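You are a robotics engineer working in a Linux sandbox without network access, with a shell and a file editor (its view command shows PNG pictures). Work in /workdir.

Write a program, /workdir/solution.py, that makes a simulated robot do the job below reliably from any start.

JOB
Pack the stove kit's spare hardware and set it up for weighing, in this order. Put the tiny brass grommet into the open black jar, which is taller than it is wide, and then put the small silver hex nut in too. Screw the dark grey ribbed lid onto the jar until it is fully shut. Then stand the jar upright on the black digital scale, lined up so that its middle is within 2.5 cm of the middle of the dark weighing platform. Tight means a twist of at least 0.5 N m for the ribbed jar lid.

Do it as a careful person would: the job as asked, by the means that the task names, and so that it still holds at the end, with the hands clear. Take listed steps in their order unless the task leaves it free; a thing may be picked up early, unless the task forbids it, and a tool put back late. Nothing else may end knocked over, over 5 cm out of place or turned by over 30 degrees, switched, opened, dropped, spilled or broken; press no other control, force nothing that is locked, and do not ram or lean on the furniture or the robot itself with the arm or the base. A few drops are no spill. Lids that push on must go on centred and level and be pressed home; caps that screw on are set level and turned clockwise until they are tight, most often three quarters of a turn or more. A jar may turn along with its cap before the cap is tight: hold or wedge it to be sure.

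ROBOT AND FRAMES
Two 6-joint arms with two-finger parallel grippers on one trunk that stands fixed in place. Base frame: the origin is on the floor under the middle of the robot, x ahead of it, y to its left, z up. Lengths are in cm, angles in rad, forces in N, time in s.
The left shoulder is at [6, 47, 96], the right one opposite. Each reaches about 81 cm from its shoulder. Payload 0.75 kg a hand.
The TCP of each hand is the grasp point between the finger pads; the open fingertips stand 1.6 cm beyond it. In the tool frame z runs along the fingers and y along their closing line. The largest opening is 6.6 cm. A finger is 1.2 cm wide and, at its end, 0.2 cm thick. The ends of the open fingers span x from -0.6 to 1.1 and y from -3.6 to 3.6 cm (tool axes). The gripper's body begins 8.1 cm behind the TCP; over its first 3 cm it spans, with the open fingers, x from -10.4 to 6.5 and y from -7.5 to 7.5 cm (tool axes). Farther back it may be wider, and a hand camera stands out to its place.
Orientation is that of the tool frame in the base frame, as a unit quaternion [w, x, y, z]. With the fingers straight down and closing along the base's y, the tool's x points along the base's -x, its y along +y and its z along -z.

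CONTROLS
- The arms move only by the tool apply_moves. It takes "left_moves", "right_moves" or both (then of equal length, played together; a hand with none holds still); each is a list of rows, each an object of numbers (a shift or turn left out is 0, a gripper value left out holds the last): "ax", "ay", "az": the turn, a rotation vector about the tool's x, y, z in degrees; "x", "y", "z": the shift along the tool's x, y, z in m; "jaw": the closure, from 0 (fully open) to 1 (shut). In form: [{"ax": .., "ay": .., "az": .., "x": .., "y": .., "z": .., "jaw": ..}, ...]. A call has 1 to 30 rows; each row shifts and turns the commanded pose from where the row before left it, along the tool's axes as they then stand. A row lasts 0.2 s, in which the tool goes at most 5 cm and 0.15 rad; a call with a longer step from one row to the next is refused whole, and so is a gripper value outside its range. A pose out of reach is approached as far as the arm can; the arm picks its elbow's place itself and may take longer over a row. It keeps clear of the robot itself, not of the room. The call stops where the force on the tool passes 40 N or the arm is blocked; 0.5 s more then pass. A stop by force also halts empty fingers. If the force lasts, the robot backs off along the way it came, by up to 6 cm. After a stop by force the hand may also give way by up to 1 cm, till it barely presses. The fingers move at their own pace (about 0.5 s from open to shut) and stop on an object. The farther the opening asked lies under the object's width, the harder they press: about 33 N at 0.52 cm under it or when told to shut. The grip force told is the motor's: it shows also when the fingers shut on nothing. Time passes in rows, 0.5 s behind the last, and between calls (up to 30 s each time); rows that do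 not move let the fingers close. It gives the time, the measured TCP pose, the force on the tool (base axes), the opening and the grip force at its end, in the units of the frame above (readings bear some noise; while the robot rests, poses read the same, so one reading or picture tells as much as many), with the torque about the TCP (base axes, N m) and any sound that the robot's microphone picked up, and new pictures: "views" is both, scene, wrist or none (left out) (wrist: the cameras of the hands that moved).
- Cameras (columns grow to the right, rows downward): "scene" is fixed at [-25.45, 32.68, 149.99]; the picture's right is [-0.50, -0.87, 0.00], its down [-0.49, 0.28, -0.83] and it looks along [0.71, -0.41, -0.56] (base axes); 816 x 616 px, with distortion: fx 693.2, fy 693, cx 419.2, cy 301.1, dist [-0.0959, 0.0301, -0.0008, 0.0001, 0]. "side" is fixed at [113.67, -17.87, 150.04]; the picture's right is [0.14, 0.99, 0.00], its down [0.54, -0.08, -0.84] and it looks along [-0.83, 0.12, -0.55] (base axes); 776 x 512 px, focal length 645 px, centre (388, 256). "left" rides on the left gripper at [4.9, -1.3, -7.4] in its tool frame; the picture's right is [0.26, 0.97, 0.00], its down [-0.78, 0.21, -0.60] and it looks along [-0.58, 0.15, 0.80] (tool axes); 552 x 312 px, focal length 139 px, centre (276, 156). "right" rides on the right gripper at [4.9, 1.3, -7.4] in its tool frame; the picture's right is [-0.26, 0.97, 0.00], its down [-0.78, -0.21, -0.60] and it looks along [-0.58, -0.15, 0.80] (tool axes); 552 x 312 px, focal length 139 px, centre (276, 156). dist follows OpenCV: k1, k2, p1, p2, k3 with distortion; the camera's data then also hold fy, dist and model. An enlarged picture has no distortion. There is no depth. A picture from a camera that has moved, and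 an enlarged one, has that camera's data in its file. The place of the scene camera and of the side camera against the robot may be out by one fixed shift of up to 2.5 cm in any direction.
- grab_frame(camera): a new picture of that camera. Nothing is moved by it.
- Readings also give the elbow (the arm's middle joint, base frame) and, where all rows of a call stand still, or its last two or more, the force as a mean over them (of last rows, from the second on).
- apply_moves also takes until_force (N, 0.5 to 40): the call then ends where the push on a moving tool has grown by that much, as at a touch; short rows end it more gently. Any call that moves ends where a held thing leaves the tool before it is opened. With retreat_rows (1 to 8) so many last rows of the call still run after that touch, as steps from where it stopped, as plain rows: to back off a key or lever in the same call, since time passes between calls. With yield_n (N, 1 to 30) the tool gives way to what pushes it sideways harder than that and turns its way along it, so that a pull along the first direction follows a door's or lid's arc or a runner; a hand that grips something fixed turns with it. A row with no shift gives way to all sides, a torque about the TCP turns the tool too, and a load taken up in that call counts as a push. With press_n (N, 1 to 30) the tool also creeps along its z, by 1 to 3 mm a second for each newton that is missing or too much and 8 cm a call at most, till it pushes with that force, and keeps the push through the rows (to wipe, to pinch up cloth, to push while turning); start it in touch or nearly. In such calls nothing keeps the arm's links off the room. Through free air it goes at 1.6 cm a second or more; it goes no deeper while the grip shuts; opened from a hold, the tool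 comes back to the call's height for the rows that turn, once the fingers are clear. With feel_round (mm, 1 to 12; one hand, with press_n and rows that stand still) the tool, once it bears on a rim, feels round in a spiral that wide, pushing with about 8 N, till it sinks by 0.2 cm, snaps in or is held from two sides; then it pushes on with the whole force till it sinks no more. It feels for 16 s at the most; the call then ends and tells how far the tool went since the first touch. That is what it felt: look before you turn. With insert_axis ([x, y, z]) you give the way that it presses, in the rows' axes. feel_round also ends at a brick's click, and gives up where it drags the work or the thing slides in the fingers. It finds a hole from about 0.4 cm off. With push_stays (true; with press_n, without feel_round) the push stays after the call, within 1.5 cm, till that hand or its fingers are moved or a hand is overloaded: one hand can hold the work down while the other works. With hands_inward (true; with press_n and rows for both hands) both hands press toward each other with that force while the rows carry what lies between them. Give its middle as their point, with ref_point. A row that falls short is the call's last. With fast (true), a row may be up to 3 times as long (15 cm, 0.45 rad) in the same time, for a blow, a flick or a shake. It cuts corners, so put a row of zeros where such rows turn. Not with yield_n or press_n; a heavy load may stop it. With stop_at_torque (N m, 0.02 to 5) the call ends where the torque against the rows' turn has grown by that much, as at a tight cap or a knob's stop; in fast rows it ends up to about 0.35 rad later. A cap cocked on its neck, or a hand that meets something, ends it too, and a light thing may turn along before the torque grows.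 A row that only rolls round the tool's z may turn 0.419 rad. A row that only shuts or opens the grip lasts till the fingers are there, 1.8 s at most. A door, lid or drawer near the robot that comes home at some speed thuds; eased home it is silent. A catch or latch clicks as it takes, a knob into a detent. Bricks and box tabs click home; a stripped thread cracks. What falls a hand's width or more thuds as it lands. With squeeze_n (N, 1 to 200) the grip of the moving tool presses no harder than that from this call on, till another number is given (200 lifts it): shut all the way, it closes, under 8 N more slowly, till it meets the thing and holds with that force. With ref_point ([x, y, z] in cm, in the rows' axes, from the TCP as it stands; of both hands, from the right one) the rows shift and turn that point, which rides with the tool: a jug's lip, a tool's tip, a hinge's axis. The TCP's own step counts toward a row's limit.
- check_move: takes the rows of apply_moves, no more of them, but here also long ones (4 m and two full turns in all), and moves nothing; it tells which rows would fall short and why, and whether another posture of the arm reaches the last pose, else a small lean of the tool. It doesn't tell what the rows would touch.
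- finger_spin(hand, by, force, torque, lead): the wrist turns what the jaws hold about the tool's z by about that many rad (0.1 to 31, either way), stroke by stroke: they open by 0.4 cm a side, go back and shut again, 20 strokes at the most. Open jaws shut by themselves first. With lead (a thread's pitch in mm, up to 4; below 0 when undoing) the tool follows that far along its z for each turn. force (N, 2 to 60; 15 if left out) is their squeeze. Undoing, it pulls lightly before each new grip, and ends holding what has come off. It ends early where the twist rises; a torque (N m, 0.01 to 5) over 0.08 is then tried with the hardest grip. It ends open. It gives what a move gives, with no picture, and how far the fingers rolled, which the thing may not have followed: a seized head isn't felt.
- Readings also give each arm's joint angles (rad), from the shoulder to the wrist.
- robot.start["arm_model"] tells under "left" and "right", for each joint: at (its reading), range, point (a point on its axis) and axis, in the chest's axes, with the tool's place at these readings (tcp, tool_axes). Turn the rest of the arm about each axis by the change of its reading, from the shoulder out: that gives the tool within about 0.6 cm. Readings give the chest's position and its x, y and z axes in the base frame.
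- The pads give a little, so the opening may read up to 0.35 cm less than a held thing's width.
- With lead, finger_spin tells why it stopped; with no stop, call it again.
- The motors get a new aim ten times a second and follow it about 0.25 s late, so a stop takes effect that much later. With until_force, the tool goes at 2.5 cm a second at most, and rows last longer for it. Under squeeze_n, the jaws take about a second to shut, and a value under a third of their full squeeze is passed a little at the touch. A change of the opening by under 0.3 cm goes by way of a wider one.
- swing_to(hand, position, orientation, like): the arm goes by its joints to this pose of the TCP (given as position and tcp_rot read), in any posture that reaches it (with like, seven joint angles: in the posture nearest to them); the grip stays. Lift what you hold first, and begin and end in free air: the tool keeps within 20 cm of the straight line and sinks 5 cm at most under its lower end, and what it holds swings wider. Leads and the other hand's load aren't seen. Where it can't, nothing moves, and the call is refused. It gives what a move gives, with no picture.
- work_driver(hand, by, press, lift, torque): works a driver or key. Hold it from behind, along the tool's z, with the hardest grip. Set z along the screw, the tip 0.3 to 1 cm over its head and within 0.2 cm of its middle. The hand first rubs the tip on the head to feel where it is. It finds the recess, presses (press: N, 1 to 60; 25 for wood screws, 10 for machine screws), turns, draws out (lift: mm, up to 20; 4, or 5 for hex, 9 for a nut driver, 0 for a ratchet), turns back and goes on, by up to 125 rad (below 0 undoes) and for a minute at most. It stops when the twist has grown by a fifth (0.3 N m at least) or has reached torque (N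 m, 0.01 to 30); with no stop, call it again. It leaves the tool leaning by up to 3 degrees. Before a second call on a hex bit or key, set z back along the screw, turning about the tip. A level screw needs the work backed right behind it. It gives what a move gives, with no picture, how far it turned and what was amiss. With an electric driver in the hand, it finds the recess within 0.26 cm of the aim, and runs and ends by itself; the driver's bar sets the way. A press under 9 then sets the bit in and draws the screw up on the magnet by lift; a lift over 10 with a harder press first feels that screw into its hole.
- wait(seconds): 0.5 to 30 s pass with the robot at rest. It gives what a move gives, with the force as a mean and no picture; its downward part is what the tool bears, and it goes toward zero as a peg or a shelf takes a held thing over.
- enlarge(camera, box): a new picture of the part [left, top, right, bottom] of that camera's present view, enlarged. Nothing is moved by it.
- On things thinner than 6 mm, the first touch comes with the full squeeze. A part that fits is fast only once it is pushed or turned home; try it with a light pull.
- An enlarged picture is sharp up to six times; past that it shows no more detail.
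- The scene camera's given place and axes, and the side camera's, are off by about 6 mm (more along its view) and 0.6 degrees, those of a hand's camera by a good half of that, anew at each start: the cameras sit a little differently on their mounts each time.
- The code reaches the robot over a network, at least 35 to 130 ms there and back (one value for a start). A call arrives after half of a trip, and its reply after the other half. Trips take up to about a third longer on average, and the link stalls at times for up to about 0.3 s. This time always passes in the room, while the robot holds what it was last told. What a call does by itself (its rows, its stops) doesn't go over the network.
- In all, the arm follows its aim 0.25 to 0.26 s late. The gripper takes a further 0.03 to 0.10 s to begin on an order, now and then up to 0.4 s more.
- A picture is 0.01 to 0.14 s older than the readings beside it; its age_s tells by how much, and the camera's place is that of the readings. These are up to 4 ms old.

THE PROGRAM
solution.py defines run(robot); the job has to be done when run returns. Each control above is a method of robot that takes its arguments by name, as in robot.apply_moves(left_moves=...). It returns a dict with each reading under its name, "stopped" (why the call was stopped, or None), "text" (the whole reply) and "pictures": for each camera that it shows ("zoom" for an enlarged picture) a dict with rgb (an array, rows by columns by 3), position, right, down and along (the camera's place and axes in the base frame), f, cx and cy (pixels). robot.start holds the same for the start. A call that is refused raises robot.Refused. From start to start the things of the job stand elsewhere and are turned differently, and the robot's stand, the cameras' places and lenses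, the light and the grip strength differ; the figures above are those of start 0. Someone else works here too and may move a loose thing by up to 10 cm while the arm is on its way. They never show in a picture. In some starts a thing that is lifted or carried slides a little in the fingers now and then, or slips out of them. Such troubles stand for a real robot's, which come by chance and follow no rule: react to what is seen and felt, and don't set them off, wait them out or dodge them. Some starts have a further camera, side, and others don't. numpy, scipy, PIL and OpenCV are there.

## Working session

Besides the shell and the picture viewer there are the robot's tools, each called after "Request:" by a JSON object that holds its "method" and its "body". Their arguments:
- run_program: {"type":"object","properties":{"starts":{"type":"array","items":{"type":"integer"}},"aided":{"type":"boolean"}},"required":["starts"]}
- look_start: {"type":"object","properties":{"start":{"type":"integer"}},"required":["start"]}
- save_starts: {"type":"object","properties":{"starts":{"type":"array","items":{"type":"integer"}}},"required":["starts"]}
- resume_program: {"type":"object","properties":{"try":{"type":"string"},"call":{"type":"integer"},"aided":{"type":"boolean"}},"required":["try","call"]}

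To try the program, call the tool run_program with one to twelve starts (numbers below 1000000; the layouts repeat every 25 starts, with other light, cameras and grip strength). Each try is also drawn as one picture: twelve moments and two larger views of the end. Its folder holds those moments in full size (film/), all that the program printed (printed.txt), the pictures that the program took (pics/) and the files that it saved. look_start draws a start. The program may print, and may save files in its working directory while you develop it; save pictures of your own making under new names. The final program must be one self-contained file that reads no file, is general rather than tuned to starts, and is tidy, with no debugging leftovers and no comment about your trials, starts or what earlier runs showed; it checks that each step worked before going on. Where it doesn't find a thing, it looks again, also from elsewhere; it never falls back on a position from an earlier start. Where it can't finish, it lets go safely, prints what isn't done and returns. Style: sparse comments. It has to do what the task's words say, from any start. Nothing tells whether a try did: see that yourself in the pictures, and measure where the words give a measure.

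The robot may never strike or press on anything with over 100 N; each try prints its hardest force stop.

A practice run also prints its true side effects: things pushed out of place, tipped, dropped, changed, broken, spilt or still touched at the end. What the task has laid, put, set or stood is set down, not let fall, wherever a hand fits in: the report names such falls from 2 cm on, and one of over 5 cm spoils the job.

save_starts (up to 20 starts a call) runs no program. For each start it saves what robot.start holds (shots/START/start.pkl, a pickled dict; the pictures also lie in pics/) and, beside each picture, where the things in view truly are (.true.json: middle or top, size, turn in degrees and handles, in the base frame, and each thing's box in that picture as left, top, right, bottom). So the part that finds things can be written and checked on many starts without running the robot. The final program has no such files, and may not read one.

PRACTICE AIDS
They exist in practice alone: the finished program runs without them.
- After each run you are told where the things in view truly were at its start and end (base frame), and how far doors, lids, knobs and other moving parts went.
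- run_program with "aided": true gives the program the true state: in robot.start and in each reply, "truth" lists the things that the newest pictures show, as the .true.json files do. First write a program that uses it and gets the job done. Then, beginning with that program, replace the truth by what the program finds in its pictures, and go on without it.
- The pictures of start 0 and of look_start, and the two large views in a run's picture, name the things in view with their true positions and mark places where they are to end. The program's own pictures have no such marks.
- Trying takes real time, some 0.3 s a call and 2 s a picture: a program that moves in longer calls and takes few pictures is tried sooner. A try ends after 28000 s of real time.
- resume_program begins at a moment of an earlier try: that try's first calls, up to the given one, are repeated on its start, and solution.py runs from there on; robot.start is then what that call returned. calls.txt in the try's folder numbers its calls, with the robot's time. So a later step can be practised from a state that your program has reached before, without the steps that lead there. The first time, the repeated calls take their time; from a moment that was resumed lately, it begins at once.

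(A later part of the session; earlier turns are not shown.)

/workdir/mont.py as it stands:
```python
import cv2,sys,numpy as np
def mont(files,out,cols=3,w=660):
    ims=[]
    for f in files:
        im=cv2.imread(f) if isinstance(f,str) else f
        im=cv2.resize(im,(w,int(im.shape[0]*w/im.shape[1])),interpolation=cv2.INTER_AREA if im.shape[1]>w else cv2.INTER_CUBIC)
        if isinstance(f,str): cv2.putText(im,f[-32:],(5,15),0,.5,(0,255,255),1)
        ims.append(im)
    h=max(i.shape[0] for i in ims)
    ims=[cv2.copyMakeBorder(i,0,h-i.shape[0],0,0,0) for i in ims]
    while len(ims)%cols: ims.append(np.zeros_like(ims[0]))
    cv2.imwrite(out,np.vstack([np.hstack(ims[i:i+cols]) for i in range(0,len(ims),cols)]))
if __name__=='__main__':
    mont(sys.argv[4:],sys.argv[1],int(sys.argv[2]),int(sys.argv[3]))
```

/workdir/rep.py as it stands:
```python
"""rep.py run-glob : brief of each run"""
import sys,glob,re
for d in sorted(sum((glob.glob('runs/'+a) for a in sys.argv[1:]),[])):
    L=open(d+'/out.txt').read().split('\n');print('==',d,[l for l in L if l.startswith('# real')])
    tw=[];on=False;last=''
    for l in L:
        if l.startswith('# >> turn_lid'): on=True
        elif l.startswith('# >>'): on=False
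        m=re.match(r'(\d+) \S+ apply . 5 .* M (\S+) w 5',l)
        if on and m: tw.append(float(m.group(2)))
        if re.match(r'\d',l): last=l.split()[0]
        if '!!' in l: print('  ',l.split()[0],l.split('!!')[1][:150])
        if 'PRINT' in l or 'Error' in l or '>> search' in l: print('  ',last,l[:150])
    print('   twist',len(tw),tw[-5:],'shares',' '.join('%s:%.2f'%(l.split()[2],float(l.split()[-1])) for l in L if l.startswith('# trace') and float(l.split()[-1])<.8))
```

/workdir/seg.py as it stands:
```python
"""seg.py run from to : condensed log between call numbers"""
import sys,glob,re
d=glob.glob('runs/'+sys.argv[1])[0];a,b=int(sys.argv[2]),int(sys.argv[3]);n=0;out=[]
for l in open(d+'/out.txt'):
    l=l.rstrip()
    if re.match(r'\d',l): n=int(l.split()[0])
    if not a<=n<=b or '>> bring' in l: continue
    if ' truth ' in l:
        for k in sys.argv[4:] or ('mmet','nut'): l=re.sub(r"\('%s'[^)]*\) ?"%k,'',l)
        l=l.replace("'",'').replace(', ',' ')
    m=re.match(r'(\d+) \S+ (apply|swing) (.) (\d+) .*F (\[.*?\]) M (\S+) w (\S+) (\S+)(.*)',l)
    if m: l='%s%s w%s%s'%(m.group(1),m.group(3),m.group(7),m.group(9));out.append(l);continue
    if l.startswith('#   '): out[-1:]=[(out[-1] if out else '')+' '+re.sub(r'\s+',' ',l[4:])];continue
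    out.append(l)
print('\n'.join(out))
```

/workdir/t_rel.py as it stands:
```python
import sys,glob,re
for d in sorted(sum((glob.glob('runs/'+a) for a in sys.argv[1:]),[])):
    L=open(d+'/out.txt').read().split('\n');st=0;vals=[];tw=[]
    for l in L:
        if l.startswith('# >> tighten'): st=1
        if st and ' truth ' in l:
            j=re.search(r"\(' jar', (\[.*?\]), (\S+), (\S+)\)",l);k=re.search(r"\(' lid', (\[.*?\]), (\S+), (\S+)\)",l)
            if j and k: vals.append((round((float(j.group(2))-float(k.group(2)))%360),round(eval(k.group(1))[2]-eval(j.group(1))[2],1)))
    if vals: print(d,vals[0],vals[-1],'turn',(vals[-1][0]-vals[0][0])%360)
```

Request:
{"method": "run_program", "body": {"starts": [0,1,2,7,12,13,15,16,17,18,19,24], "aided": true}}

```text
start 0: the program ran to its end; ended at 383 s after 246 calls; force stops 0; side effects: none; picture: runs/019_start0/film.png
truly, at the start (base frame, cm): brass grommet middle [42.5, 33.2, 86.4], turned 156.0 degrees; black parts jar middle [34.4, 13.9, 89.8], turned 111.0 degrees; nut middle [34.9, 3.6, 86.4], turned 108.0 degrees; scale platform top [62.2, 14.0, 87.8], turned -90.0 degrees; shallow black cup middle [52.8, 31.6, 87.1], turned -90.0 degrees; scale power button middle [54.2, 18.3, 87.6], slid to -0.0 (shut 0.0, open 0.2); aluminium pot middle [61.1, 31.3, 89.1], turned -90.0 degrees; aluminium heat sheet middle [59.4, 38.0, 86.1], turned -90.0 degrees; scale tare button middle [54.2, 9.7, 87.6], slid to -0.0 (shut 0.0, open 0.2); ribbed jar lid middle [43.0, 3.0, 86.8], turned -90.0 degrees; sponge middle [54.0, -31.5, 87.6]; small mesh pot stand middle [63.9, 41.8, 88.0], turned -62.0 degrees; black digital scale middle [60.0, 14.0, 86.9], turned -90.0 degrees;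 thermometer probe middle [75.6, 27.2, 98.1], turned -90.0 degrees
truly, at the end (base frame, cm): brass grommet middle [62.2, 13.9, 88.6], turned 147.0 degrees; black parts jar middle [62.2, 13.9, 91.6], turned 129.0 degrees; nut middle [63.4, 13.4, 89.0], turned 65.0 degrees; scale platform top [62.2, 14.0, 87.8], turned -90.0 degrees; shallow black cup middle [52.8, 31.6, 87.1], turned -90.0 degrees; sponge middle [54.0, -31.5, 87.6]; teaspoon middle [50.5, -15.0, 86.7], turned -87.0 degrees; scale power button middle [54.2, 18.3, 87.6], slid to -0.0 (shut 0.0, open 0.2); aluminium heat sheet middle [59.4, 38.0, 86.1], turned -90.0 degrees; aluminium pot middle [61.1, 31.3, 89.1], turned -90.0 degrees; small mesh pot stand middle [63.9, 41.8, 88.0], turned -62.0 degrees; scale tare button middle [54.2, 9.7, 87.6], slid to -0.0 (shut 0.0, open 0.2)
truly, parts that move: scale power button slides from 0 (shut) to 2 (open) mm: -0 at the start, -0 to -0 on the way, -0 at the end; scale tare button slides from 0 (shut) to 2 (open) mm: -0 at the start, -0 to -0 on the way, -0 at the end; thermometer power button slides from 0 (shut) to 2 (open) mm: -0 at the start, -0 to -0 on the way, -0 at the end; thermometer unit button slides from 0 (shut) to 2 (open) mm: -0 at the start, -0 to -0 on the way, -0 at the end; kit bin lid turns from 0 (shut) to 110 (open) degrees: -0 at the start, -0 to -0 on the way, -0 at the end
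The job is done.

start 1: the program ran to its end; ended at 214 s after 138 calls; force stops 0; side effects: none; picture: runs/019_start1/film.png
truly, at the start (base frame, cm): brass grommet middle [37.1, 25.9, 86.4], turned -154.0 degrees; black parts jar middle [33.3, 11.6, 89.8], turned 14.0 degrees; nut middle [26.0, 7.6, 86.4], turned 92.0 degrees; scale platform top [62.2, 19.0, 87.8], turned -90.0 degrees; shallow black cup middle [52.8, 36.6, 87.1], turned -90.0 degrees; aluminium heat sheet middle [59.4, 43.0, 86.1], turned -90.0 degrees; aluminium pot middle [61.1, 36.3, 89.1], turned -90.0 degrees; scale power button middle [54.2, 23.3, 87.6], slid to -0.0 (shut 0.0, open 0.2); small mesh pot stand middle [63.9, 46.8, 88.0], turned -62.0 degrees; thermometer probe middle [75.6, 32.2, 98.1], turned -90.0 degrees; scale tare button middle [54.2, 14.7, 87.6], slid to -0.0 (shut 0.0, open 0.2); black digital scale middle [60.0, 19.0, 86.9], turned -90.0 degrees; clear water bottle middle [75.2, 32.9, 95.8], turned -90.0 degrees; sponge middle [54.0, -26.5, 87.6]; ribbed jar lid middle [43.0, 8.0, 86.8], turned -90.0 degrees; flat brown burner middle [71.5, 53.5, 86.7], turned -30.0 degrees
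truly, at the end (base frame, cm): brass grommet middle [28.0, 10.5, 86.4], turned -174.0 degrees; black parts jar middle [33.3, 11.6, 89.8], turned 14.0 degrees; nut middle [25.6, 7.0, 86.4], turned 75.0 degrees; scale platform top [62.2, 19.0, 87.8], turned -90.0 degrees; shallow black cup middle [52.8, 36.6, 87.1], turned -90.0 degrees; sponge middle [54.0, -26.5, 87.6]; scale power button middle [54.2, 23.3, 87.6], slid to -0.0 (shut 0.0, open 0.2); ribbed jar lid middle [43.0, 8.0, 86.8], turned -90.0 degrees; aluminium heat sheet middle [59.4, 43.0, 86.1], turned -90.0 degrees; aluminium pot middle [61.1, 36.3, 89.1], turned -90.0 degrees; teaspoon middle [50.5, -10.0, 86.7], turned -87.0 degrees; scale tare button middle [54.2, 14.7, 87.6], slid to -0.0 (shut 0.0, open 0.2)
truly, parts that move: scale power button slides from 0 (shut) to 2 (open) mm: -0 at the start, -0 to -0 on the way, -0 at the end; scale tare button slides from 0 (shut) to 2 (open) mm: -0 at the start, -0 to -0 on the way, -0 at the end; thermometer power button slides from 0 (shut) to 2 (open) mm: -0 at the start, -0 to -0 on the way, -0 at the end; thermometer unit button slides from 0 (shut) to 2 (open) mm: -0 at the start, -0 to -0 on the way, -0 at the end
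Trouble: the left arm was stopped (stopped in row 3 (left hand): the held thing left the tool; the commanded pose is now the measured one).
Trouble: the grommet isn't under the hand.
Trouble: the grommet isn't under the hand.
Trouble: the grommet isn't under the hand.
Trouble: the grommet isn't under the hand.
Trouble: the grommet isn't under the hand.
Trouble: the grommet isn't under the hand.
Trouble: the grommet isn't under the hand.
Not done: putting the grommet into the jar; putting the nut into the jar; setting the lid on; screwing the lid tight; standing the jar on the scale.

start 2: the program ran to its end; ended at 430 s after 281 calls; force stops 0; side effects: none; picture: runs/019_start2/film.png
truly, at the start (base frame, cm): brass grommet middle [29.7, 29.5, 86.4], turned 166.0 degrees; black parts jar middle [33.0, 12.0, 89.8], turned -57.0 degrees; nut middle [34.6, 3.8, 86.4], turned -155.0 degrees; scale platform top [62.2, 14.0, 87.8], turned -90.0 degrees; shallow black cup middle [52.8, 31.6, 87.1], turned -90.0 degrees; scale power button middle [54.2, 18.3, 87.6], slid to -0.0 (shut 0.0, open 0.2); aluminium pot middle [61.1, 31.3, 89.1], turned -90.0 degrees; aluminium heat sheet middle [59.4, 38.0, 86.1], turned -90.0 degrees; sponge middle [54.0, -31.5, 87.6]; ribbed jar lid middle [43.0, 3.0, 86.8], turned -90.0 degrees; scale tare button middle [54.2, 9.7, 87.6], slid to -0.0 (shut 0.0, open 0.2); small mesh pot stand middle [63.9, 41.8, 88.0], turned -62.0 degrees; black digital scale middle [60.0, 14.0, 86.9], turned -90.0 degrees
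truly, at the end (base frame, cm): brass grommet middle [62.8, 15.6, 88.6], turned 157.0 degrees; black parts jar middle [62.2, 14.2, 91.6], turned -48.0 degrees; nut middle [61.9, 14.2, 88.6], turned -145.0 degrees; scale platform top [62.2, 14.0, 87.8], turned -90.0 degrees; sponge middle [54.0, -31.5, 87.6]; shallow black cup middle [52.8, 31.6, 87.1], turned -90.0 degrees; teaspoon middle [50.5, -15.0, 86.7], turned -87.0 degrees; scale power button middle [54.2, 18.3, 87.6], slid to -0.0 (shut 0.0, open 0.2); aluminium heat sheet middle [59.4, 38.0, 86.1], turned -90.0 degrees; aluminium pot middle [61.1, 31.3, 89.1], turned -90.0 degrees; small mesh pot stand middle [63.9, 41.8, 88.0], turned -62.0 degrees; scale tare button middle [54.2, 9.7, 87.6], slid to -0.0 (shut 0.0, open 0.2)
truly, parts that move: scale power button slides from 0 (shut) to 2 (open) mm: -0 at the start, -0 to -0 on the way, -0 at the end; scale tare button slides from 0 (shut) to 2 (open) mm: -0 at the start, -0 to -0 on the way, -0 at the end; thermometer power button slides from 0 (shut) to 2 (open) mm: -0 at the start, -0 to -0 on the way, -0 at the end; thermometer unit button slides from 0 (shut) to 2 (open) mm: -0 at the start, -0 to -0 on the way, -0 at the end; kit bin lid turns from 0 (shut) to 110 (open) degrees: -0 at the start, -0 to -0 on the way, -0 at the end
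Trouble: the nut isn't under the hand.
Trouble: the jar slips in the holding hand.
The job is done.

start 7: the program ran to its end; ended at 403 s after 271 calls; force stops 0; side effects: none; picture: runs/019_start7/film.png
truly, at the start (base frame, cm): brass grommet middle [24.6, 25.0, 86.4], turned 155.0 degrees; black parts jar middle [41.3, 16.5, 89.8], turned 75.0 degrees; nut middle [26.5, 6.9, 86.4], turned -97.0 degrees; scale platform top [62.2, 14.0, 87.8], turned -90.0 degrees; shallow black cup middle [52.8, 31.6, 87.1], turned -90.0 degrees; scale power button middle [54.2, 18.3, 87.6], slid to -0.0 (shut 0.0, open 0.2); aluminium pot middle [61.1, 31.3, 89.1], turned -90.0 degrees; ribbed jar lid middle [43.0, 3.0, 86.8], turned -90.0 degrees; aluminium heat sheet middle [59.4, 38.0, 86.1], turned -90.0 degrees; sponge middle [54.0, -31.5, 87.6]; scale tare button middle [54.2, 9.7, 87.6], slid to -0.0 (shut 0.0, open 0.2); black digital scale middle [60.0, 14.0, 86.9], turned -90.0 degrees; small mesh pot stand middle [63.9, 41.8, 88.0], turned -62.0 degrees
truly, at the end (base frame, cm): brass grommet middle [62.1, 14.3, 88.6], turned 166.0 degrees; black parts jar middle [62.4, 14.2, 91.6], turned 78.0 degrees; nut middle [63.1, 14.6, 89.0], turned -73.0 degrees; scale platform top [62.2, 14.0, 87.8], turned -90.0 degrees; shallow black cup middle [52.8, 31.6, 87.1], turned -90.0 degrees; sponge middle [54.0, -31.5, 87.6]; teaspoon middle [50.5, -15.0, 86.7], turned -87.0 degrees; scale power button middle [54.2, 18.3, 87.6], slid to -0.0 (shut 0.0, open 0.2); aluminium heat sheet middle [59.4, 38.0, 86.1], turned -90.0 degrees; aluminium pot middle [61.1, 31.3, 89.1], turned -90.0 degrees; small mesh pot stand middle [63.9, 41.8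, 88.0], turned -62.0 degrees; scale tare button middle [54.2, 9.7, 87.6], slid to -0.0 (shut 0.0, open 0.2); ribbed jar lid middle [62.4, 14.2, 94.9], turned 21.0 degrees
truly, parts that move: scale power button slides from 0 (shut) to 2 (open) mm: -0 at the start, -0 to -0 on the way, -0 at the end; scale tare button slides from 0 (shut) to 2 (open) mm: -0 at the start, -0 to -0 on the way, -0 at the end; thermometer power button slides from 0 (shut) to 2 (open) mm: -0 at the start, -0 to -0 on the way, -0 at the end; thermometer unit button slides from 0 (shut) to 2 (open) mm: -0 at the start, -0 to -0 on the way, -0 at the end; kit bin lid turns from 0 (shut) to 110 (open) degrees: -0 at the start, -0 to -0 on the way, -0 at the end
The job is done.

start 12: the program ran to its end; ended at 390 s after 251 calls; force stops 0; side effects: none; picture: runs/019_start12/film.png
truly, at the start (base frame, cm): brass grommet middle [36.1, 37.6, 86.4], turned -47.0 degrees; black parts jar middle [32.3, 16.9, 89.8], turned 93.0 degrees; nut middle [28.2, 11.3, 86.4], turned 171.0 degrees; scale platform top [62.2, 14.0, 87.8], turned -90.0 degrees; shallow black cup middle [52.8, 31.6, 87.1], turned -90.0 degrees; aluminium heat sheet middle [59.4, 38.0, 86.1], turned -90.0 degrees; aluminium pot middle [61.1, 31.3, 89.1], turned -90.0 degrees; scale power button middle [54.2, 18.3, 87.6], slid to -0.0 (shut 0.0, open 0.2); sponge middle [54.0, -31.5, 87.6]; small mesh pot stand middle [63.9, 41.8, 88.0], turned -62.0 degrees; scale tare button middle [54.2, 9.7, 87.6], slid to -0.0 (shut 0.0, open 0.2)
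truly, at the end (base frame, cm): brass grommet middle [61.8, 14.1, 88.6], turned -79.0 degrees; black parts jar middle [62.1, 14.2, 91.6], turned 103.0 degrees; nut middle [63.1, 14.2, 89.0], turned 99.0 degrees; scale platform top [62.2, 14.0, 87.8], turned -90.0 degrees; shallow black cup middle [52.8, 31.6, 87.1], turned -90.0 degrees; sponge middle [54.0, -31.5, 87.6]; teaspoon middle [50.5, -15.0, 86.7], turned -87.0 degrees; scale power button middle [54.2, 18.3, 87.6], slid to -0.0 (shut 0.0, open 0.2); aluminium heat sheet middle [59.4, 38.0, 86.1], turned -90.0 degrees; aluminium pot middle [61.1, 31.3, 89.1], turned -90.0 degrees; small mesh pot stand middle [63.9, 41.8, 88.0], turned -62.0 degrees; ribbed jar lid middle [62.1, 14.2, 94.9], turned 20.0 degrees; scale tare button middle [54.2, 9.7, 87.6], slid to -0.0 (shut 0.0, open 0.2)
truly, parts that move: scale power button slides from 0 (shut) to 2 (open) mm: -0 at the start, -0 to -0 on the way, -0 at the end; scale tare button slides from 0 (shut) to 2 (open) mm: -0 at the start, -0 to -0 on the way, -0 at the end; thermometer power button slides from 0 (shut) to 2 (open) mm: -0 at the start, -0 to -0 on the way, -0 at the end; thermometer unit button slides from 0 (shut) to 2 (open) mm: -0 at the start, -0 to -0 on the way, -0 at the end; kit bin lid turns from 0 (shut) to 110 (open) degrees: -0 at the start, -0 to -0 on the way, -0 at the end
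The job is done.

start 13: the program ran to its end; ended at 399 s after 257 calls; force stops 0; side effects: none; picture: runs/019_start13/film.png
truly, at the start (base frame, cm): brass grommet middle [29.4, 14.4, 86.4], turned -30.0 degrees; black parts jar middle [36.5, 19.3, 89.8], turned -3.0 degrees; nut middle [26.8, 17.9, 86.4], turned -34.0 degrees; scale platform top [62.2, 14.0, 87.8], turned -90.0 degrees; shallow black cup middle [52.8, 31.6, 87.1], turned -90.0 degrees; aluminium heat sheet middle [59.4, 38.0, 86.1], turned -90.0 degrees; aluminium pot middle [61.1, 31.3, 89.1], turned -90.0 degrees; small mesh pot stand middle [63.9, 41.8, 88.0], turned -62.0 degrees; scale power button middle [54.2, 18.3, 87.6], slid to -0.0 (shut 0.0, open 0.2); sponge middle [54.0, -31.5, 87.6]; thermometer probe middle [75.6, 27.2, 98.1], turned -90.0 degrees; scale tare button middle [54.2, 9.7, 87.6], slid to -0.0 (shut 0.0, open 0.2); black digital scale middle [60.0, 14.0, 86.9], turned -90.0 degrees; clear water bottle middle [75.2, 27.9, 95.8], turned -90.0 degrees; flat brown burner middle [71.5, 48.5, 86.7], turned -30.0 degrees; ribbed jar lid middle [43.0, 3.0, 86.8], turned -90.0 degrees
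truly, at the end (base frame, cm): brass grommet middle [62.2, 14.4, 88.6], turned -12.0 degrees; black parts jar middle [62.3, 14.3, 91.6], turned 1.0 degrees; nut middle [62.3, 14.4, 89.3], turned -40.0 degrees; scale platform top [62.2, 14.0, 87.8], turned -90.0 degrees; shallow black cup middle [52.8, 31.6, 87.1], turned -90.0 degrees; sponge middle [54.0, -31.5, 87.6]; teaspoon middle [50.5, -15.0, 86.7], turned -87.0 degrees; scale power button middle [54.2, 18.3, 87.6], slid to -0.0 (shut 0.0, open 0.2); aluminium heat sheet middle [59.4, 38.0, 86.1], turned -90.0 degrees; aluminium pot middle [61.1, 31.3, 89.1], turned -90.0 degrees; small mesh pot stand middle [63.9, 41.8, 88.0], turned -62.0 degrees; scale tare button middle [54.2, 9.7, 87.6], slid to -0.0 (shut 0.0, open 0.2); ribbed jar lid middle [62.3, 14.3, 94.9], turned 18.0 degrees
truly, parts that move: scale power button slides from 0 (shut) to 2 (open) mm: -0 at the start, -0 to -0 on the way, -0 at the end; scale tare button slides from 0 (shut) to 2 (open) mm: -0 at the start, -0 to -0 on the way, -0 at the end; thermometer power button slides from 0 (shut) to 2 (open) mm: -0 at the start, -0 to -0 on the way, -0 at the end; thermometer unit button slides from 0 (shut) to 2 (open) mm: -0 at the start, -0 to -0 on the way, -0 at the end; kit bin lid turns from 0 (shut) to 110 (open) degrees: -0 at the start, -0 to -0 on the way, -0 at the end
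The job is done.

start 15: the program ran to its end; ended at 382 s after 257 calls; force stops 0; side effects: none; picture: runs/019_start15/film.png
truly, at the start (base frame, cm): brass grommet middle [27.6, -11.9, 86.4], turned -42.0 degrees; black parts jar middle [41.7, -10.6, 89.8], turned -172.0 degrees; nut middle [25.3, -16.0, 86.4], turned -51.0 degrees; scale platform top [62.2, -16.0, 87.8], turned -90.0 degrees; lighter trigger middle [51.7, 54.0, 88.1], slid to -0.0 (shut 0.0, open 0.3); ribbed jar lid middle [43.0, -27.0, 86.8], turned -90.0 degrees; green long lighter middle [51.9, 51.3, 87.0], turned -86.0 degrees; stopwatch start button middle [61.7, 54.2, 87.8], slid to -0.0 (shut 0.0, open 0.2); stopwatch reset button middle [62.2, 56.5, 87.8], slid to -0.0 (shut 0.0, open 0.2); teaspoon middle [50.5, -45.0, 86.7], turned -87.0 degrees; square mesh trivet middle [59.5, 34.5, 86.1], turned -82.0 degrees; scale tare button middle [54.2, -20.3, 87.6], slid to -0.0 (shut 0.0, open 0.2); grey stopwatch middle [63.5, 55.0, 86.8], turned -102.0 degrees; aluminium pot lid middle [64.5, 45.5, 87.0], turned -90.0 degrees; enamel mug middle [60.0, -42.0, 90.0], turned -120.0 degrees; scale power button middle [54.2, -11.7, 87.6], slid to -0.0 (shut 0.0, open 0.2)
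truly, at the end (base frame, cm): brass grommet middle [61.4, -16.6, 88.6], turned -70.0 degrees; black parts jar middle [62.2, -16.1, 91.6], turned 171.0 degrees; nut middle [62.3, -16.2, 89.0], turned -66.0 degrees; scale platform top [62.2, -16.0, 87.8], turned -90.0 degrees; teaspoon middle [50.5, -45.0, 86.7], turned -87.0 degrees; lighter trigger middle [51.7, 54.0, 88.1], slid to -0.0 (shut 0.0, open 0.3); scale tare button middle [54.2, -20.3, 87.6], slid to -0.0 (shut 0.0, open 0.2); green long lighter middle [51.9, 51.3, 87.0], turned -86.0 degrees; enamel mug middle [60.0, -42.0, 90.0], turned -120.0 degrees; square mesh trivet middle [59.5, 34.5, 86.1], turned -82.0 degrees; scale power button middle [54.2, -11.7, 87.6], slid to -0.0 (shut 0.0, open 0.2); ribbed jar lid middle [62.2, -16.1, 94.9], turned 8.0 degrees; sponge middle [54.0, -61.5, 87.6]; white bottle cap middle [64.0, -29.5, 86.7], turned -90.0 degrees
truly, parts that move: lighter trigger slides from 0 (shut) to 3 (open) mm: -0 at the start, -0 to -0 on the way, -0 at the end; stopwatch start button slides from 0 (shut) to 2 (open) mm: -0 at the start, -0 to -0 on the way, -0 at the end; stopwatch reset button slides from 0 (shut) to 2 (open) mm: -0 at the start, -0 to -0 on the way, -0 at the end; scale tare button slides from 0 (shut) to 2 (open) mm: -0 at the start, -0 to -0 on the way, -0 at the end; scale power button slides from 0 (shut) to 2 (open) mm: -0 at the start, -0 to -0 on the way, -0 at the end; thermometer power button slides from 0 (shut) to 2 (open) mm: -0 at the start, -0 to -0 on the way, -0 at the end; thermometer unit button slides from 0 (shut) to 2 (open) mm: -0 at the start, -0 to -0 on the way, -0 at the end; kit bin lid turns from 0 (shut) to 110 (open) degrees: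 -0 at the start, -0 to -0 on the way, -0 at the end
Trouble: the nut isn't under the hand.
The job is done.

start 16: the program ran to its end; ended at 440 s after 284 calls; force stops 0; side effects: none; picture: runs/019_start16/film.png
truly, at the start (base frame, cm): brass grommet middle [33.1, 19.3, 86.4], turned -96.0 degrees; black parts jar middle [42.8, 13.2, 89.8], turned 89.0 degrees; nut middle [31.4, 0.8, 86.4], turned -38.0 degrees; scale platform top [62.2, 14.0, 87.8], turned -90.0 degrees; ribbed jar lid middle [43.0, 3.0, 86.8], turned -90.0 degrees; shallow black cup middle [52.8, 31.6, 87.1], turned -90.0 degrees; scale power button middle [54.2, 18.3, 87.6], slid to -0.0 (shut 0.0, open 0.2); teaspoon middle [50.5, -15.0, 86.7], turned -87.0 degrees; aluminium pot middle [61.1, 31.3, 89.1], turned -90.0 degrees; aluminium heat sheet middle [59.4, 37.9, 86.1], turned -90.0 degrees; scale tare button middle [54.2, 9.7, 87.6], slid to -0.0 (shut 0.0, open 0.2); enamel mug middle [60.0, -12.0, 90.0], turned -120.0 degrees; black digital scale middle [60.0, 14.0, 86.9], turned -90.0 degrees; small mesh pot stand middle [63.9, 41.8, 88.0], turned -62.0 degrees; sponge middle [54.0, -31.5, 87.6]; thermometer probe middle [75.6, 27.2, 98.1], turned -90.0 degrees
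truly, at the end (base frame, cm): brass grommet middle [62.3, 14.0, 88.6], turned -94.0 degrees; black parts jar middle [62.3, 14.3, 91.6], turned 86.0 degrees; nut middle [62.0, 14.9, 89.0], turned -106.0 degrees; scale platform top [62.2, 14.0, 87.8], turned -90.0 degrees; shallow black cup middle [52.8, 31.6, 87.1], turned -90.0 degrees; sponge middle [54.0, -31.5, 87.6]; teaspoon middle [50.5, -15.0, 86.7], turned -87.0 degrees; aluminium heat sheet middle [59.4, 37.9, 86.1], turned -90.0 degrees; scale power button middle [54.2, 18.3, 87.6], slid to -0.0 (shut 0.0, open 0.2); aluminium pot middle [61.1, 31.3, 89.1], turned -90.0 degrees; small mesh pot stand middle [63.9, 41.8, 88.0], turned -62.0 degrees; scale tare button middle [54.2, 9.7, 87.6], slid to -0.0 (shut 0.0, open 0.2); ribbed jar lid middle [62.3, 14.3, 94.9], turned 14.0 degrees
truly, parts that move: scale power button slides from 0 (shut) to 2 (open) mm: -0 at the start, -0 to -0 on the way, -0 at the end; scale tare button slides from 0 (shut) to 2 (open) mm: -0 at the start, -0 to -0 on the way, -0 at the end; thermometer power button slides from 0 (shut) to 2 (open) mm: -0 at the start, -0 to -0 on the way, -0 at the end; thermometer unit button slides from 0 (shut) to 2 (open) mm: -0 at the start, -0 to -0 on the way, -0 at the end; kit bin lid turns from 0 (shut) to 110 (open) degrees: -0 at the start, -0 to -0 on the way, -0 at the end
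Trouble: the nut isn't under the hand.
Trouble: the jar slips in the holding hand.
The job is done.

start 17: the program ran to its end; ended at 408 s after 265 calls; force stops 0; side effects: none; picture: runs/019_start17/film.png
truly, at the start (base frame, cm): brass grommet middle [42.7, 29.1, 86.4], turned 143.0 degrees; black parts jar middle [35.5, 18.9, 89.8], turned -72.0 degrees; nut middle [28.8, 15.0, 86.4], turned 141.0 degrees; scale platform top [67.2, 19.0, 87.8], turned -90.0 degrees; shallow black cup middle [57.8, 36.6, 87.1], turned -90.0 degrees; scale power button middle [59.2, 23.3, 87.6], slid to -0.0 (shut 0.0, open 0.2); ribbed jar lid middle [48.0, 8.0, 86.8], turned -90.0 degrees; scale tare button middle [59.2, 14.7, 87.6], slid to -0.0 (shut 0.0, open 0.2); aluminium pot middle [66.1, 36.3, 89.1], turned -90.0 degrees; aluminium heat sheet middle [64.4, 43.0, 86.1], turned -90.0 degrees; black digital scale middle [65.0, 19.0, 86.9], turned -90.0 degrees
truly, at the end (base frame, cm): brass grommet middle [67.5, 20.2, 88.6], turned 89.0 degrees; black parts jar middle [67.2, 19.5, 91.6], turned -53.0 degrees; nut middle [67.9, 18.7, 88.6], turned -160.0 degrees; scale platform top [67.2, 19.0, 87.8], turned -90.0 degrees; shallow black cup middle [57.8, 36.6, 87.1], turned -90.0 degrees; sponge middle [59.0, -26.5, 87.6]; scale power button middle [59.2, 23.3, 87.6], slid to -0.0 (shut 0.0, open 0.2); aluminium heat sheet middle [64.4, 43.0, 86.1], turned -90.0 degrees
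truly, parts that move: scale power button slides from 0 (shut) to 2 (open) mm: -0 at the start, -0 to -0 on the way, -0 at the end; scale tare button slides from 0 (shut) to 2 (open) mm: -0 at the start, -0 to -0 on the way, -0 at the end; thermometer power button slides from 0 (shut) to 2 (open) mm: -0 at the start, -0 to -0 on the way, -0 at the end; thermometer unit button slides from 0 (shut) to 2 (open) mm: -0 at the start, -0 to -0 on the way, -0 at the end; kit bin lid turns from 0 (shut) to 110 (open) degrees: -0 at the start, -0 to -0 on the way, -0 at the end
The job is done.

start 18: the program ran to its end; ended at 384 s after 237 calls; force stops 0; side effects: none; picture: runs/019_start18/film.png
truly, at the start (base frame, cm): brass grommet middle [38.3, 39.8, 86.4], turned -1.0 degrees; black parts jar middle [32.6, 18.6, 89.8], turned -20.0 degrees; nut middle [38.5, 14.4, 86.4], turned -93.0 degrees; scale platform top [62.2, 14.0, 87.8], turned -90.0 degrees; shallow black cup middle [52.8, 31.6, 87.1], turned -90.0 degrees; scale power button middle [54.2, 18.3, 87.6], slid to -0.0 (shut 0.0, open 0.2); aluminium pot middle [61.1, 31.3, 89.1], turned -90.0 degrees; aluminium heat sheet middle [59.4, 38.0, 86.1], turned -90.0 degrees; ribbed jar lid middle [43.0, 3.0, 86.8], turned -90.0 degrees; scale tare button middle [54.2, 9.7, 87.6], slid to -0.0 (shut 0.0, open 0.2); sponge middle [54.0, -31.5, 87.6]; small mesh pot stand middle [63.9, 41.8, 88.0], turned -62.0 degrees; black digital scale middle [60.0, 14.0, 86.9], turned -90.0 degrees
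truly, at the end (base frame, cm): brass grommet middle [61.6, 15.0, 88.6], turned -29.0 degrees; black parts jar middle [62.1, 14.3, 91.6], turned -7.0 degrees; nut middle [62.7, 13.6, 88.6], turned 78.0 degrees; scale platform top [62.2, 14.0, 87.8], turned -90.0 degrees; sponge middle [54.0, -31.5, 87.6]; shallow black cup middle [52.8, 31.6, 87.1], turned -90.0 degrees; teaspoon middle [50.5, -15.0, 86.7], turned -87.0 degrees; scale power button middle [54.2, 18.3, 87.6], slid to -0.0 (shut 0.0, open 0.2); aluminium heat sheet middle [59.4, 38.0, 86.1], turned -90.0 degrees; aluminium pot middle [61.1, 31.3, 89.1], turned -90.0 degrees
truly, parts that move: scale power button slides from 0 (shut) to 2 (open) mm: -0 at the start, -0 to -0 on the way, -0 at the end; scale tare button slides from 0 (shut) to 2 (open) mm: -0 at the start, -0 to -0 on the way, -0 at the end; thermometer power button slides from 0 (shut) to 2 (open) mm: -0 at the start, -0 to -0 on the way, -0 at the end; thermometer unit button slides from 0 (shut) to 2 (open) mm: -0 at the start, -0 to -0 on the way, -0 at the end; kit bin lid turns from 0 (shut) to 110 (open) degrees: -0 at the start, -0 to -0 on the way, -0 at the end
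The job is done.

start 19: the program ran to its end; ended at 375 s after 246 calls; force stops 0; side effects: none; picture: runs/019_start19/film.png
truly, at the start (base frame, cm): brass grommet middle [31.0, 31.8, 86.4], turned 22.0 degrees; black parts jar middle [28.6, 20.5, 89.8], turned -40.0 degrees; nut middle [22.5, 11.1, 86.4], turned 154.0 degrees; scale platform top [62.2, 19.0, 87.8], turned -90.0 degrees; shallow black cup middle [52.8, 36.6, 87.1], turned -90.0 degrees; aluminium heat sheet middle [59.4, 43.0, 86.1], turned -90.0 degrees; aluminium pot middle [61.1, 36.3, 89.1], turned -90.0 degrees; scale power button middle [54.2, 23.3, 87.6], slid to -0.0 (shut 0.0, open 0.2); sponge middle [54.0, -26.5, 87.6]; small mesh pot stand middle [63.9, 46.8, 88.0], turned -62.0 degrees
truly, at the end (base frame, cm): brass grommet middle [62.3, 19.3, 88.6], turned 48.0 degrees; black parts jar middle [62.2, 19.0, 91.6], turned -15.0 degrees; nut middle [63.3, 17.8, 89.0], turned -138.0 degrees; scale platform top [62.2, 19.0, 87.8], turned -90.0 degrees; shallow black cup middle [52.8, 36.6, 87.1], turned -90.0 degrees; sponge middle [54.0, -26.5, 87.6]; scale power button middle [54.2, 23.3, 87.6], slid to -0.0 (shut 0.0, open 0.2); aluminium pot middle [61.1, 36.3, 89.1], turned -90.0 degrees; aluminium heat sheet middle [59.4, 43.0, 86.1], turned -90.0 degrees; scale tare button middle [54.2, 14.7, 87.6], slid to -0.0 (shut 0.0, open 0.2); teaspoon middle [50.5, -10.0, 86.7], turned -87.0 degrees; ribbed jar lid middle [62.2, 19.0, 94.9], turned 31.0 degrees; black digital scale middle [60.0, 19.0, 86.9], turned -90.0 degrees
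truly, parts that move: scale power button slides from 0 (shut) to 2 (open) mm: -0 at the start, -0 to -0 on the way, -0 at the end; scale tare button slides from 0 (shut) to 2 (open) mm: -0 at the start, -0 to -0 on the way, -0 at the end; thermometer power button slides from 0 (shut) to 2 (open) mm: -0 at the start, -0 to -0 on the way, -0 at the end; thermometer unit button slides from 0 (shut) to 2 (open) mm: -0 at the start, -0 to -0 on the way, -0 at the end; kit bin lid turns from 0 (shut) to 110 (open) degrees: -0 at the start, -0 to -0 on the way, -0 at the end
The job is done.

start 24: the program ran to its end; ended at 423 s after 273 calls; force stops 0; side effects: none; picture: runs/019_start24/film.png
truly, at the start (base frame, cm): brass grommet middle [39.7, 32.2, 86.4], turned 102.0 degrees; black parts jar middle [35.0, 20.0, 89.8], turned 26.0 degrees; nut middle [27.6, 18.3, 86.4], turned 143.0 degrees; scale platform top [62.2, 14.0, 87.8], turned -90.0 degrees; sponge middle [54.0, -31.5, 87.6]; shallow black cup middle [52.8, 31.6, 87.1], turned -90.0 degrees; scale power button middle [54.2, 18.3, 87.6], slid to -0.0 (shut 0.0, open 0.2)
truly, at the end (base frame, cm): brass grommet middle [62.2, 14.3, 88.6], turned 79.0 degrees; black parts jar middle [62.3, 14.3, 91.6], turned 42.0 degrees; nut middle [62.2, 14.3, 89.3], turned 111.0 degrees; scale platform top [62.2, 14.0, 87.8], turned -90.0 degrees; sponge middle [54.0, -31.5, 87.6]; shallow black cup middle [52.8, 31.6, 87.1], turned -90.0 degrees; teaspoon middle [50.5, -15.0, 86.7], turned -87.0 degrees; scale power button middle [54.2, 18.3, 87.6], slid to -0.0 (shut 0.0, open 0.2); aluminium heat sheet middle [59.4, 38.0, 86.1], turned -90.0 degrees; aluminium pot middle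 [61.1, 31.3, 89.1], turned -90.0 degrees; small mesh pot stand middle [63.9, 41.8, 88.0], turned -62.0 degrees; scale tare button middle [54.2, 9.7, 87.6], slid to -0.0 (shut 0.0, open 0.2)
truly, parts that move: scale power button slides from 0 (shut) to 2 (open) mm: -0 at the start, -0 to -0 on the way, -0 at the end; scale tare button slides from 0 (shut) to 2 (open) mm: -0 at the start, -0 to -0 on the way, -0 at the end; thermometer power button slides from 0 (shut) to 2 (open) mm: -0 at the start, -0 to -0 on the way, -0 at the end; thermometer unit button slides from 0 (shut) to 2 (open) mm: -0 at the start, -0 to -0 on the way, -0 at the end; kit bin lid turns from 0 (shut) to 110 (open) degrees: -0 at the start, -0 to -0 on the way, -0 at the end
The job is done.
```

```bash
cd /workdir && python3 rep.py '019*' | cut -c1-260; python3 t_rel.py '019*'; python3 seg.py 019_start1 50 100 lid | cut -c1-240
```

```text
== runs/019_start0 ['# real 681.543']
   246 # PRINT The job is done.
   twist 29 [0.09, 0.11, 0.22, 0.55, 0.87] shares 155:0.74 161:0.65 219:0.77 226:0.74 231:0.79 243:0.68
== runs/019_start1 ['# real 345.834']
   59  stopped in row 3 (left hand): the held thing left the tool; the commanded pose is now the measured one
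   60 # PRINT Trouble: the left arm was stopped (stopped in row 3 (left hand): the held thing left the tool; the commanded pose is now the measured one).
   65 # >> search grommet
   78 # PRINT Trouble: the grommet isn't under the hand.
   88 # PRINT Trouble: the grommet isn't under the hand.
   97 # PRINT Trouble: the grommet isn't under the hand.
   106 # PRINT Trouble: the grommet isn't under the hand.
   115 # PRINT Trouble: the grommet isn't under the hand.
   126 # PRINT Trouble: the grommet isn't under the hand.
   135 # PRINT Trouble: the grommet isn't under the hand.
   138 # PRINT Not done: putting the grommet into the jar; putting the nut into the jar; setting the lid on; screwing the lid tight; standing the jar on the 
   twist 0 [] shares 79:0.15 89:0.15 98:0.15 107:0.15 116:0.14 127:0.15 136:0.15
== runs/019_start12 ['# real 694.232']
   251 # PRINT The job is done.
   twist 31 [0.21, 0.27, 0.49, 0.74, 0.88] shares 161:0.67 231:0.74 235:0.77 248:0.66
== runs/019_start13 ['# real 694.024']
   257 # PRINT The job is done.
   twist 30 [0.1, 0.27, 0.3, 0.73, 0.99] shares 173:0.62 229:0.77 236:0.64 240:0.60 254:0.65
== runs/019_start15 ['# real 686.416']
   83 # PRINT Trouble: the nut isn't under the hand.
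   257 # PRINT The job is done.
   twist 29 [0.12, 0.04, 0.25, 0.47, 0.9] shares 84:0.00 175:0.60 237:0.74 242:0.70 254:0.63
== runs/019_start16 ['# real 770.526']
   84 # PRINT Trouble: the nut isn't under the hand.
   224 # PRINT Trouble: the jar slips in the holding hand.
   284 # PRINT The job is done.
   twist 31 [0.17, 0.5, 0.49, 0.7, 0.88] shares 85:0.00 145:0.67 165:0.75 171:0.60 240:0.57 253:0.78 260:0.63 265:0.67 281:0.61
== runs/019_start17 ['# real 723.267']
   265 # PRINT The job is done.
   twist 29 [0.13, -0.01, 0.21, 0.65, 0.93] shares 182:0.65 244:0.76 249:0.74 262:0.47
== runs/019_start18 ['# real 689.509']
   237 # PRINT The job is done.
   twist 30 [0.07, 0.13, 0.49, 0.79, 0.81] shares 153:0.62 217:0.72 221:0.75 234:0.61
== runs/019_start19 ['# real 655.868']
   246 # PRINT The job is done.
   twist 29 [0.14, 0.05, 0.22, 0.62, 0.88] shares 163:0.64 225:0.76 229:0.78 243:0.63
== runs/019_start2 ['# real 735.837']
   87 # PRINT Trouble: the nut isn't under the hand.
   225 # PRINT Trouble: the jar slips in the holding hand.
   281 # PRINT The job is done.
   twist 31 [0.14, 0.45, 0.65, 0.53, 0.76] shares 71:0.79 88:0.00 172:0.60 235:0.78 242:0.62 261:0.77 265:0.70 278:0.63
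== runs/019_start24 ['# real 742.408']
   273 # PRINT The job is done.
   twist 29 [0.17, 0.0, 0.4, 0.55, 0.86] shares 191:0.67 253:0.77 258:0.77 270:0.59
== runs/019_start7 ['# real 730.541']
   271 # PRINT The job is done.
   twist 30 [0.03, 0.06, 0.42, 0.77, 0.62] shares 180:0.78 188:0.63 245:0.78 252:0.76 256:0.76 268:0.61
runs/019_start0 (199, 3.6) (98, 3.3) turn 259
runs/019_start12 (182, 3.6) (83, 3.3) turn 261
runs/019_start13 (79, 3.6) (343, 3.3) turn 264
runs/019_start15 (262, 3.6) (163, 3.3) turn 261
runs/019_start16 (171, 3.6) (72, 3.3) turn 261
runs/019_start17 (18, 3.6) (280, 3.3) turn 262
runs/019_start18 (69, 3.6) (331, 3.3) turn 262
runs/019_start19 (54, 3.6) (314, 3.3) turn 260
runs/019_start2 (35, 3.6) (298, 3.3) turn 263
runs/019_start24 (109, 3.6) (9, 3.3) turn 260
runs/019_start7 (156, 3.6) (57, 3.3) turn 261
50 truth (mmet [37.1 25.9 86.4] -154.0 0) ( jar [33.3 11.6 89.8] 14.0 0) (nut [26.0 7.6 86.4] 92.0 0) ( lid [43.0 8.0 86.8] -90.0 0)
# cand lid [58.4 -1.6] 0.31 [48.4 27.2] 0.27
# cand jar [32.  15.4] 0.34 [52.2 23.4] 0.32
# cand grommet [37.2 25.8] 0.43 [22.6  8. ] 0.06
# trace 51 [ 0.121  0.045 -0.007] 1.0
52l w3.21
53l w3.21 miss [-0.19 0.09 0.11] 0.004 h 2.893 q5 1.082
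54l w3.21 settled [-0.01 -0.03 0.05] 0.005
# >> confirm left grommet
55 truth (mmet [37.1 25.9 86.4] -154.0 0) ( jar [33.3 11.6 89.8] 14.0 0) (nut [26.0 7.6 86.4] 92.0 0) ( lid [43.0 8.0 86.8] -90.0 0)
# trace 56 [ 0.057 -0.043 -0.082] 0.823
# >> take left grommet [37.57 25.68 87.74] R(yaw -0.59 tilt 0.00)
57l w3.21 miss [-0.01 -0.03 -0.01] 0.003 h 1.562 q5 1.037
58l w1.17
59l w0.0 !! stopped in row 3 (left hand): the held thing left the tool; the commanded pose is now the measured one
60l w0.0
# PRINT Trouble: the left arm was stopped (stopped in row 3 (left hand): the held thing left the tool; the commanded pose is now the measured one).
# >> recover
61l w0.59
62l w0.59 miss [-0.04 0.03 0.04] 0.002 h 12.962 q5 1.391
# >> put_in grommet
# >> pick left grommet
63l w6.62
64l w6.62 miss [-0. -0.09 0.08] 0.003 h 11.019 q5 1.33
65 truth (mmet [28.0 10.5 86.4] -174.0 0) ( jar [33.3 11.6 89.8] 14.0 0) (nut [25.6 7.0 86.4] 75.0 0) ( lid [43.0 8.0 86.8] -90.0 0)
# cand lid [58.6 -1.8] 0.33 [48.4 27.4] 0.30
# cand jar [32.  15.6] 0.32 [52.2 23.4] 0.31
# cand grommet [28.2 10.8] 0.64 [22.6  8. ] 0.05
# >> search grommet
66l w6.62 miss [-0. -0.09 0.18] 0.005 h 12.816 q5 1.391
67l w6.62 miss [-0.16 0.02 0.12] 0.005 h 18.876 q5 1.546
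68 truth (mmet [28.0 10.5 86.4] -174.0 0) ( jar [33.3 11.6 89.8] 14.0 0) (nut [25.6 7.0 86.4] 75.0 0) ( lid [43.0 8.0 86.8] -90.0 0)
# cand lid [58.  -2.2] 0.19 [62.4  6.4] 0.15
# cand jar [22.2 22.8] 0.36 [55. 24.] 0.29
# cand grommet [28.  10.8] 0.15 [22.  28.8] 0.04
69l w6.62 miss [ 0.17 -0.01 -0.01] 0.003 h 24.007 q5 1.625
70 truth (mmet [28.0 10.5 86.4] -174.0 0) ( jar [33.3 11.6 89.8] 14.0 0) (nut [25.6 7.0 86.4] 75.0 0) ( lid [43.0 8.0 86.8] -90.0 0)
# cand lid [41.2  8.6] 0.41 [65.6 22.8] 0.14
# cand jar [33.4 12.6] 0.77 [63.2 23.6] 0.20
# cand grommet [28.2 11. ] 0.37 [28.2 -2.2] 0.00
# trace 71 [-0.088 -0.484 -0.001] 0.913
72l w6.62 miss [ 0.16 -0.09 0.06] 0.002 h 11.04 q5 1.382
73 truth (mmet [28.0 10.5 86.4] -174.0 0) ( jar [33.3 11.6 89.8] 14.0 0) (nut [25.6 7.0 86.4] 75.0 0) ( lid [43.0 8.0 86.8] -90.0 0)
# cand lid [ 32.6 -30.6] 0.08 [20.  34.8] 0.07
# cand jar [33.4 11.6] 0.82 [24.6 11.6] 0.18
# cand grommet [28.4 10.4] 0.40 [22.4 28.4] 0.04
# trace 74 [-0.247  0.166 -0.004] 0.904
75l w3.18
76l w3.18 miss [-0.12 -0.09 0.1 ] 0.001 h 2.9 q5 1.141
77l w3.18 settled [-0.01 0.06 0.05] 0.004
# >> confirm left grommet
78 truth (mmet [28.0 10.5 86.4] -174.0 0) ( jar [33.3 11.6 89.8] 14.0 0) (nut [25.6 7.0 86.4] 75.0 0) ( lid [43.0 8.0 86.8] -90.0 0)
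# trace 79 [-0.513  0.068  0.   ] 0.154
# PRINT Trouble: the grommet isn't under the hand.
# >> recover
80l w3.18 miss [0.1 0.06 0.07] 0.004 h 12.929 q5 1.443
# >> put_in grommet
# >> pick left grommet
81l w6.58
82l w6.58 miss [0.01 0.03 0.09] 0.004 h 11.007 q5 1.386
83 truth (mmet [28.0 10.5 86.4] -174.0 0) ( jar [33.3 11.6 89.8] 14.0 0) (nut [25.6 7.0 86.4] 75.0 0) ( lid [43.0 8.0 86.8] -90.0 0)
# cand lid [ 32.6 -30.4] 0.08 [20.  35.4] 0.07
# cand jar [33.4 11.6] 0.84 [24.8 11.6] 0.18
# cand grommet [28.4 10.6] 0.53 [22.4 28. ] 0.03
# trace 84 [-0.177 -0.008 -0.003] 0.831
85l w3.16
86l w3.16 miss [-0.01 0.04 0.23] 0.003 h 2.768 q5 1.141
87l w3.16 settled [-0. 0.03 0.02] 0.002
# >> confirm left grommet
88 truth (mmet [28.0 10.5 86.4] -174.0 0) ( jar [33.3 11.6 89.8] 14.0 0) (nut [25.6 7.0 86.4] 75.0 0) ( lid [43.0 8.0 86.8] -90.0 0)
# trace 89 [-0.526  0.104  0.   ] 0.152
# PRINT Trouble: the grommet isn't under the hand.
# >> recover
90l w3.16 miss [ 0.13 -0.19 0.21] 0.004 h 12.786 q5 1.438
# >> put_in grommet
# >> pick left grommet
91l w6.58
92l w6.58 miss [ 0.09 -0.12 0.03] 0.003 h 11.066 q5 1.379
93 truth (mmet [28.0 10.5 86.4] -174.0 0) ( jar [33.3 11.6 89.8] 14.0 0) (nut [25.6 7.0 86.4] 75.0 0) ( lid [43.0 8.0 86.8] -90.0 0)
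# cand lid [ 33.2 -30.6] 0.08 [19.8 35.6] 0.07
# cand jar [33.4 11.6] 0.85 [24.8 11.8] 0.19
# cand grommet [28.4 10.6] 0.55 [22.2 27.8] 0.06
# trace 94 [-0.232 -0.048 -0.004] 0.867
95l w3.2
96l w3.2 miss [ 0.01 -0.02 0.02] 0.003 h 2.985 q5 1.141 settled [ 0.01 -0.02 0.02] 0.003
# >> confirm left grommet
97 truth (mmet [28.0 10.5 86.4] -174.0 0) ( jar [33.3 11.6 89.8] 14.0 0) (nut [25.6 7.0 86.4] 75.0 0) ( lid [43.0 8.0 86.8] -90.0 0)
# trace 98 [-0.267  0.137  0.   ] 0.149
# PRINT Trouble: the grommet isn't under the hand.
# >> recover
99l w3.2 miss [ 0.23 -0.16 -0.16] 0.005 h 13.162 q5 1.447
# >> put_in grommet
# >> pick left grommet
100l w6.58
```

```bash
cd /workdir && cat pic.py; python3 pic.py 019_start1 56 79 74 84; sed -n '/^57 /,/^61 /p' runs/019_start1/out.txt | cut -c1-250
```

```text
"""pic.py run n n n ... : pictures of these call numbers (from log.pkl), brightened"""
import sys,pickle,cv2,numpy as np,glob,re
from mont import mont
ims=[];run=None
for a in sys.argv[1:]:
    if not a.isdigit():
        run=glob.glob('runs/'+a)[0];start,log,extra=pickle.load(open(run+'/log.pkl','rb'))
        base=int(re.search(r'^(\d+) ',open(run+'/out.txt').read(),re.M).group(1));first=[i for i,e in enumerate(log) if 'left_position' in e['r'] or 'truth' in e['r']][0];base-=first+1;continue
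    e=log[int(a)-base-1];P=e['r']['pictures'];im=list(P.values())[0]['rgb']
    im=np.clip((im/255.)**.65*255,0,255).astype(np.uint8)[...,::-1].copy();cv2.putText(im,run[5:]+' '+a,(5,15),0,.5,(0,255,255),1);ims.append(im)
mont(ims,'v/a.png',min(3,len(ims)) if len(ims)!=4 else 2,552)
57 113.1 apply l 5  [37.36, 26.1, 87.64] F [-4.7, 4.3, -3.7] M -0.01 w 3.21 0.1
#   miss [-0.01 -0.03 -0.01] 0.003 h 1.562 q5 1.037
58 114.9 apply l 2  [37.38, 26.06, 87.65] F [-0.6, 0.0, -0.1] M 0.0 w 1.17 14.2
59 116.2 apply l 5  [37.34, 26.09, 88.55] F [0.9, -0.8, 3.7] M 0.02 w 0.0 4.1 !! stopped in row 3 (left hand): the held thing left the tool; the commanded pose is now the measured one
60 117.1 swing l 0  [37.33, 26.09, 88.54] F [3.4, -1.6, -1.7] M -0.03 w 0.0 4.6
# PRINT Trouble: the left arm was stopped (stopped in row 3 (left hand): the held thing left the tool; the commanded pose is now the measured one).
# >> recover
61 118.1 apply l 2  [37.32, 26.09, 88.54] F [2.2, -1.8, -1.1] M 0.03 w 0.59 0.0
```

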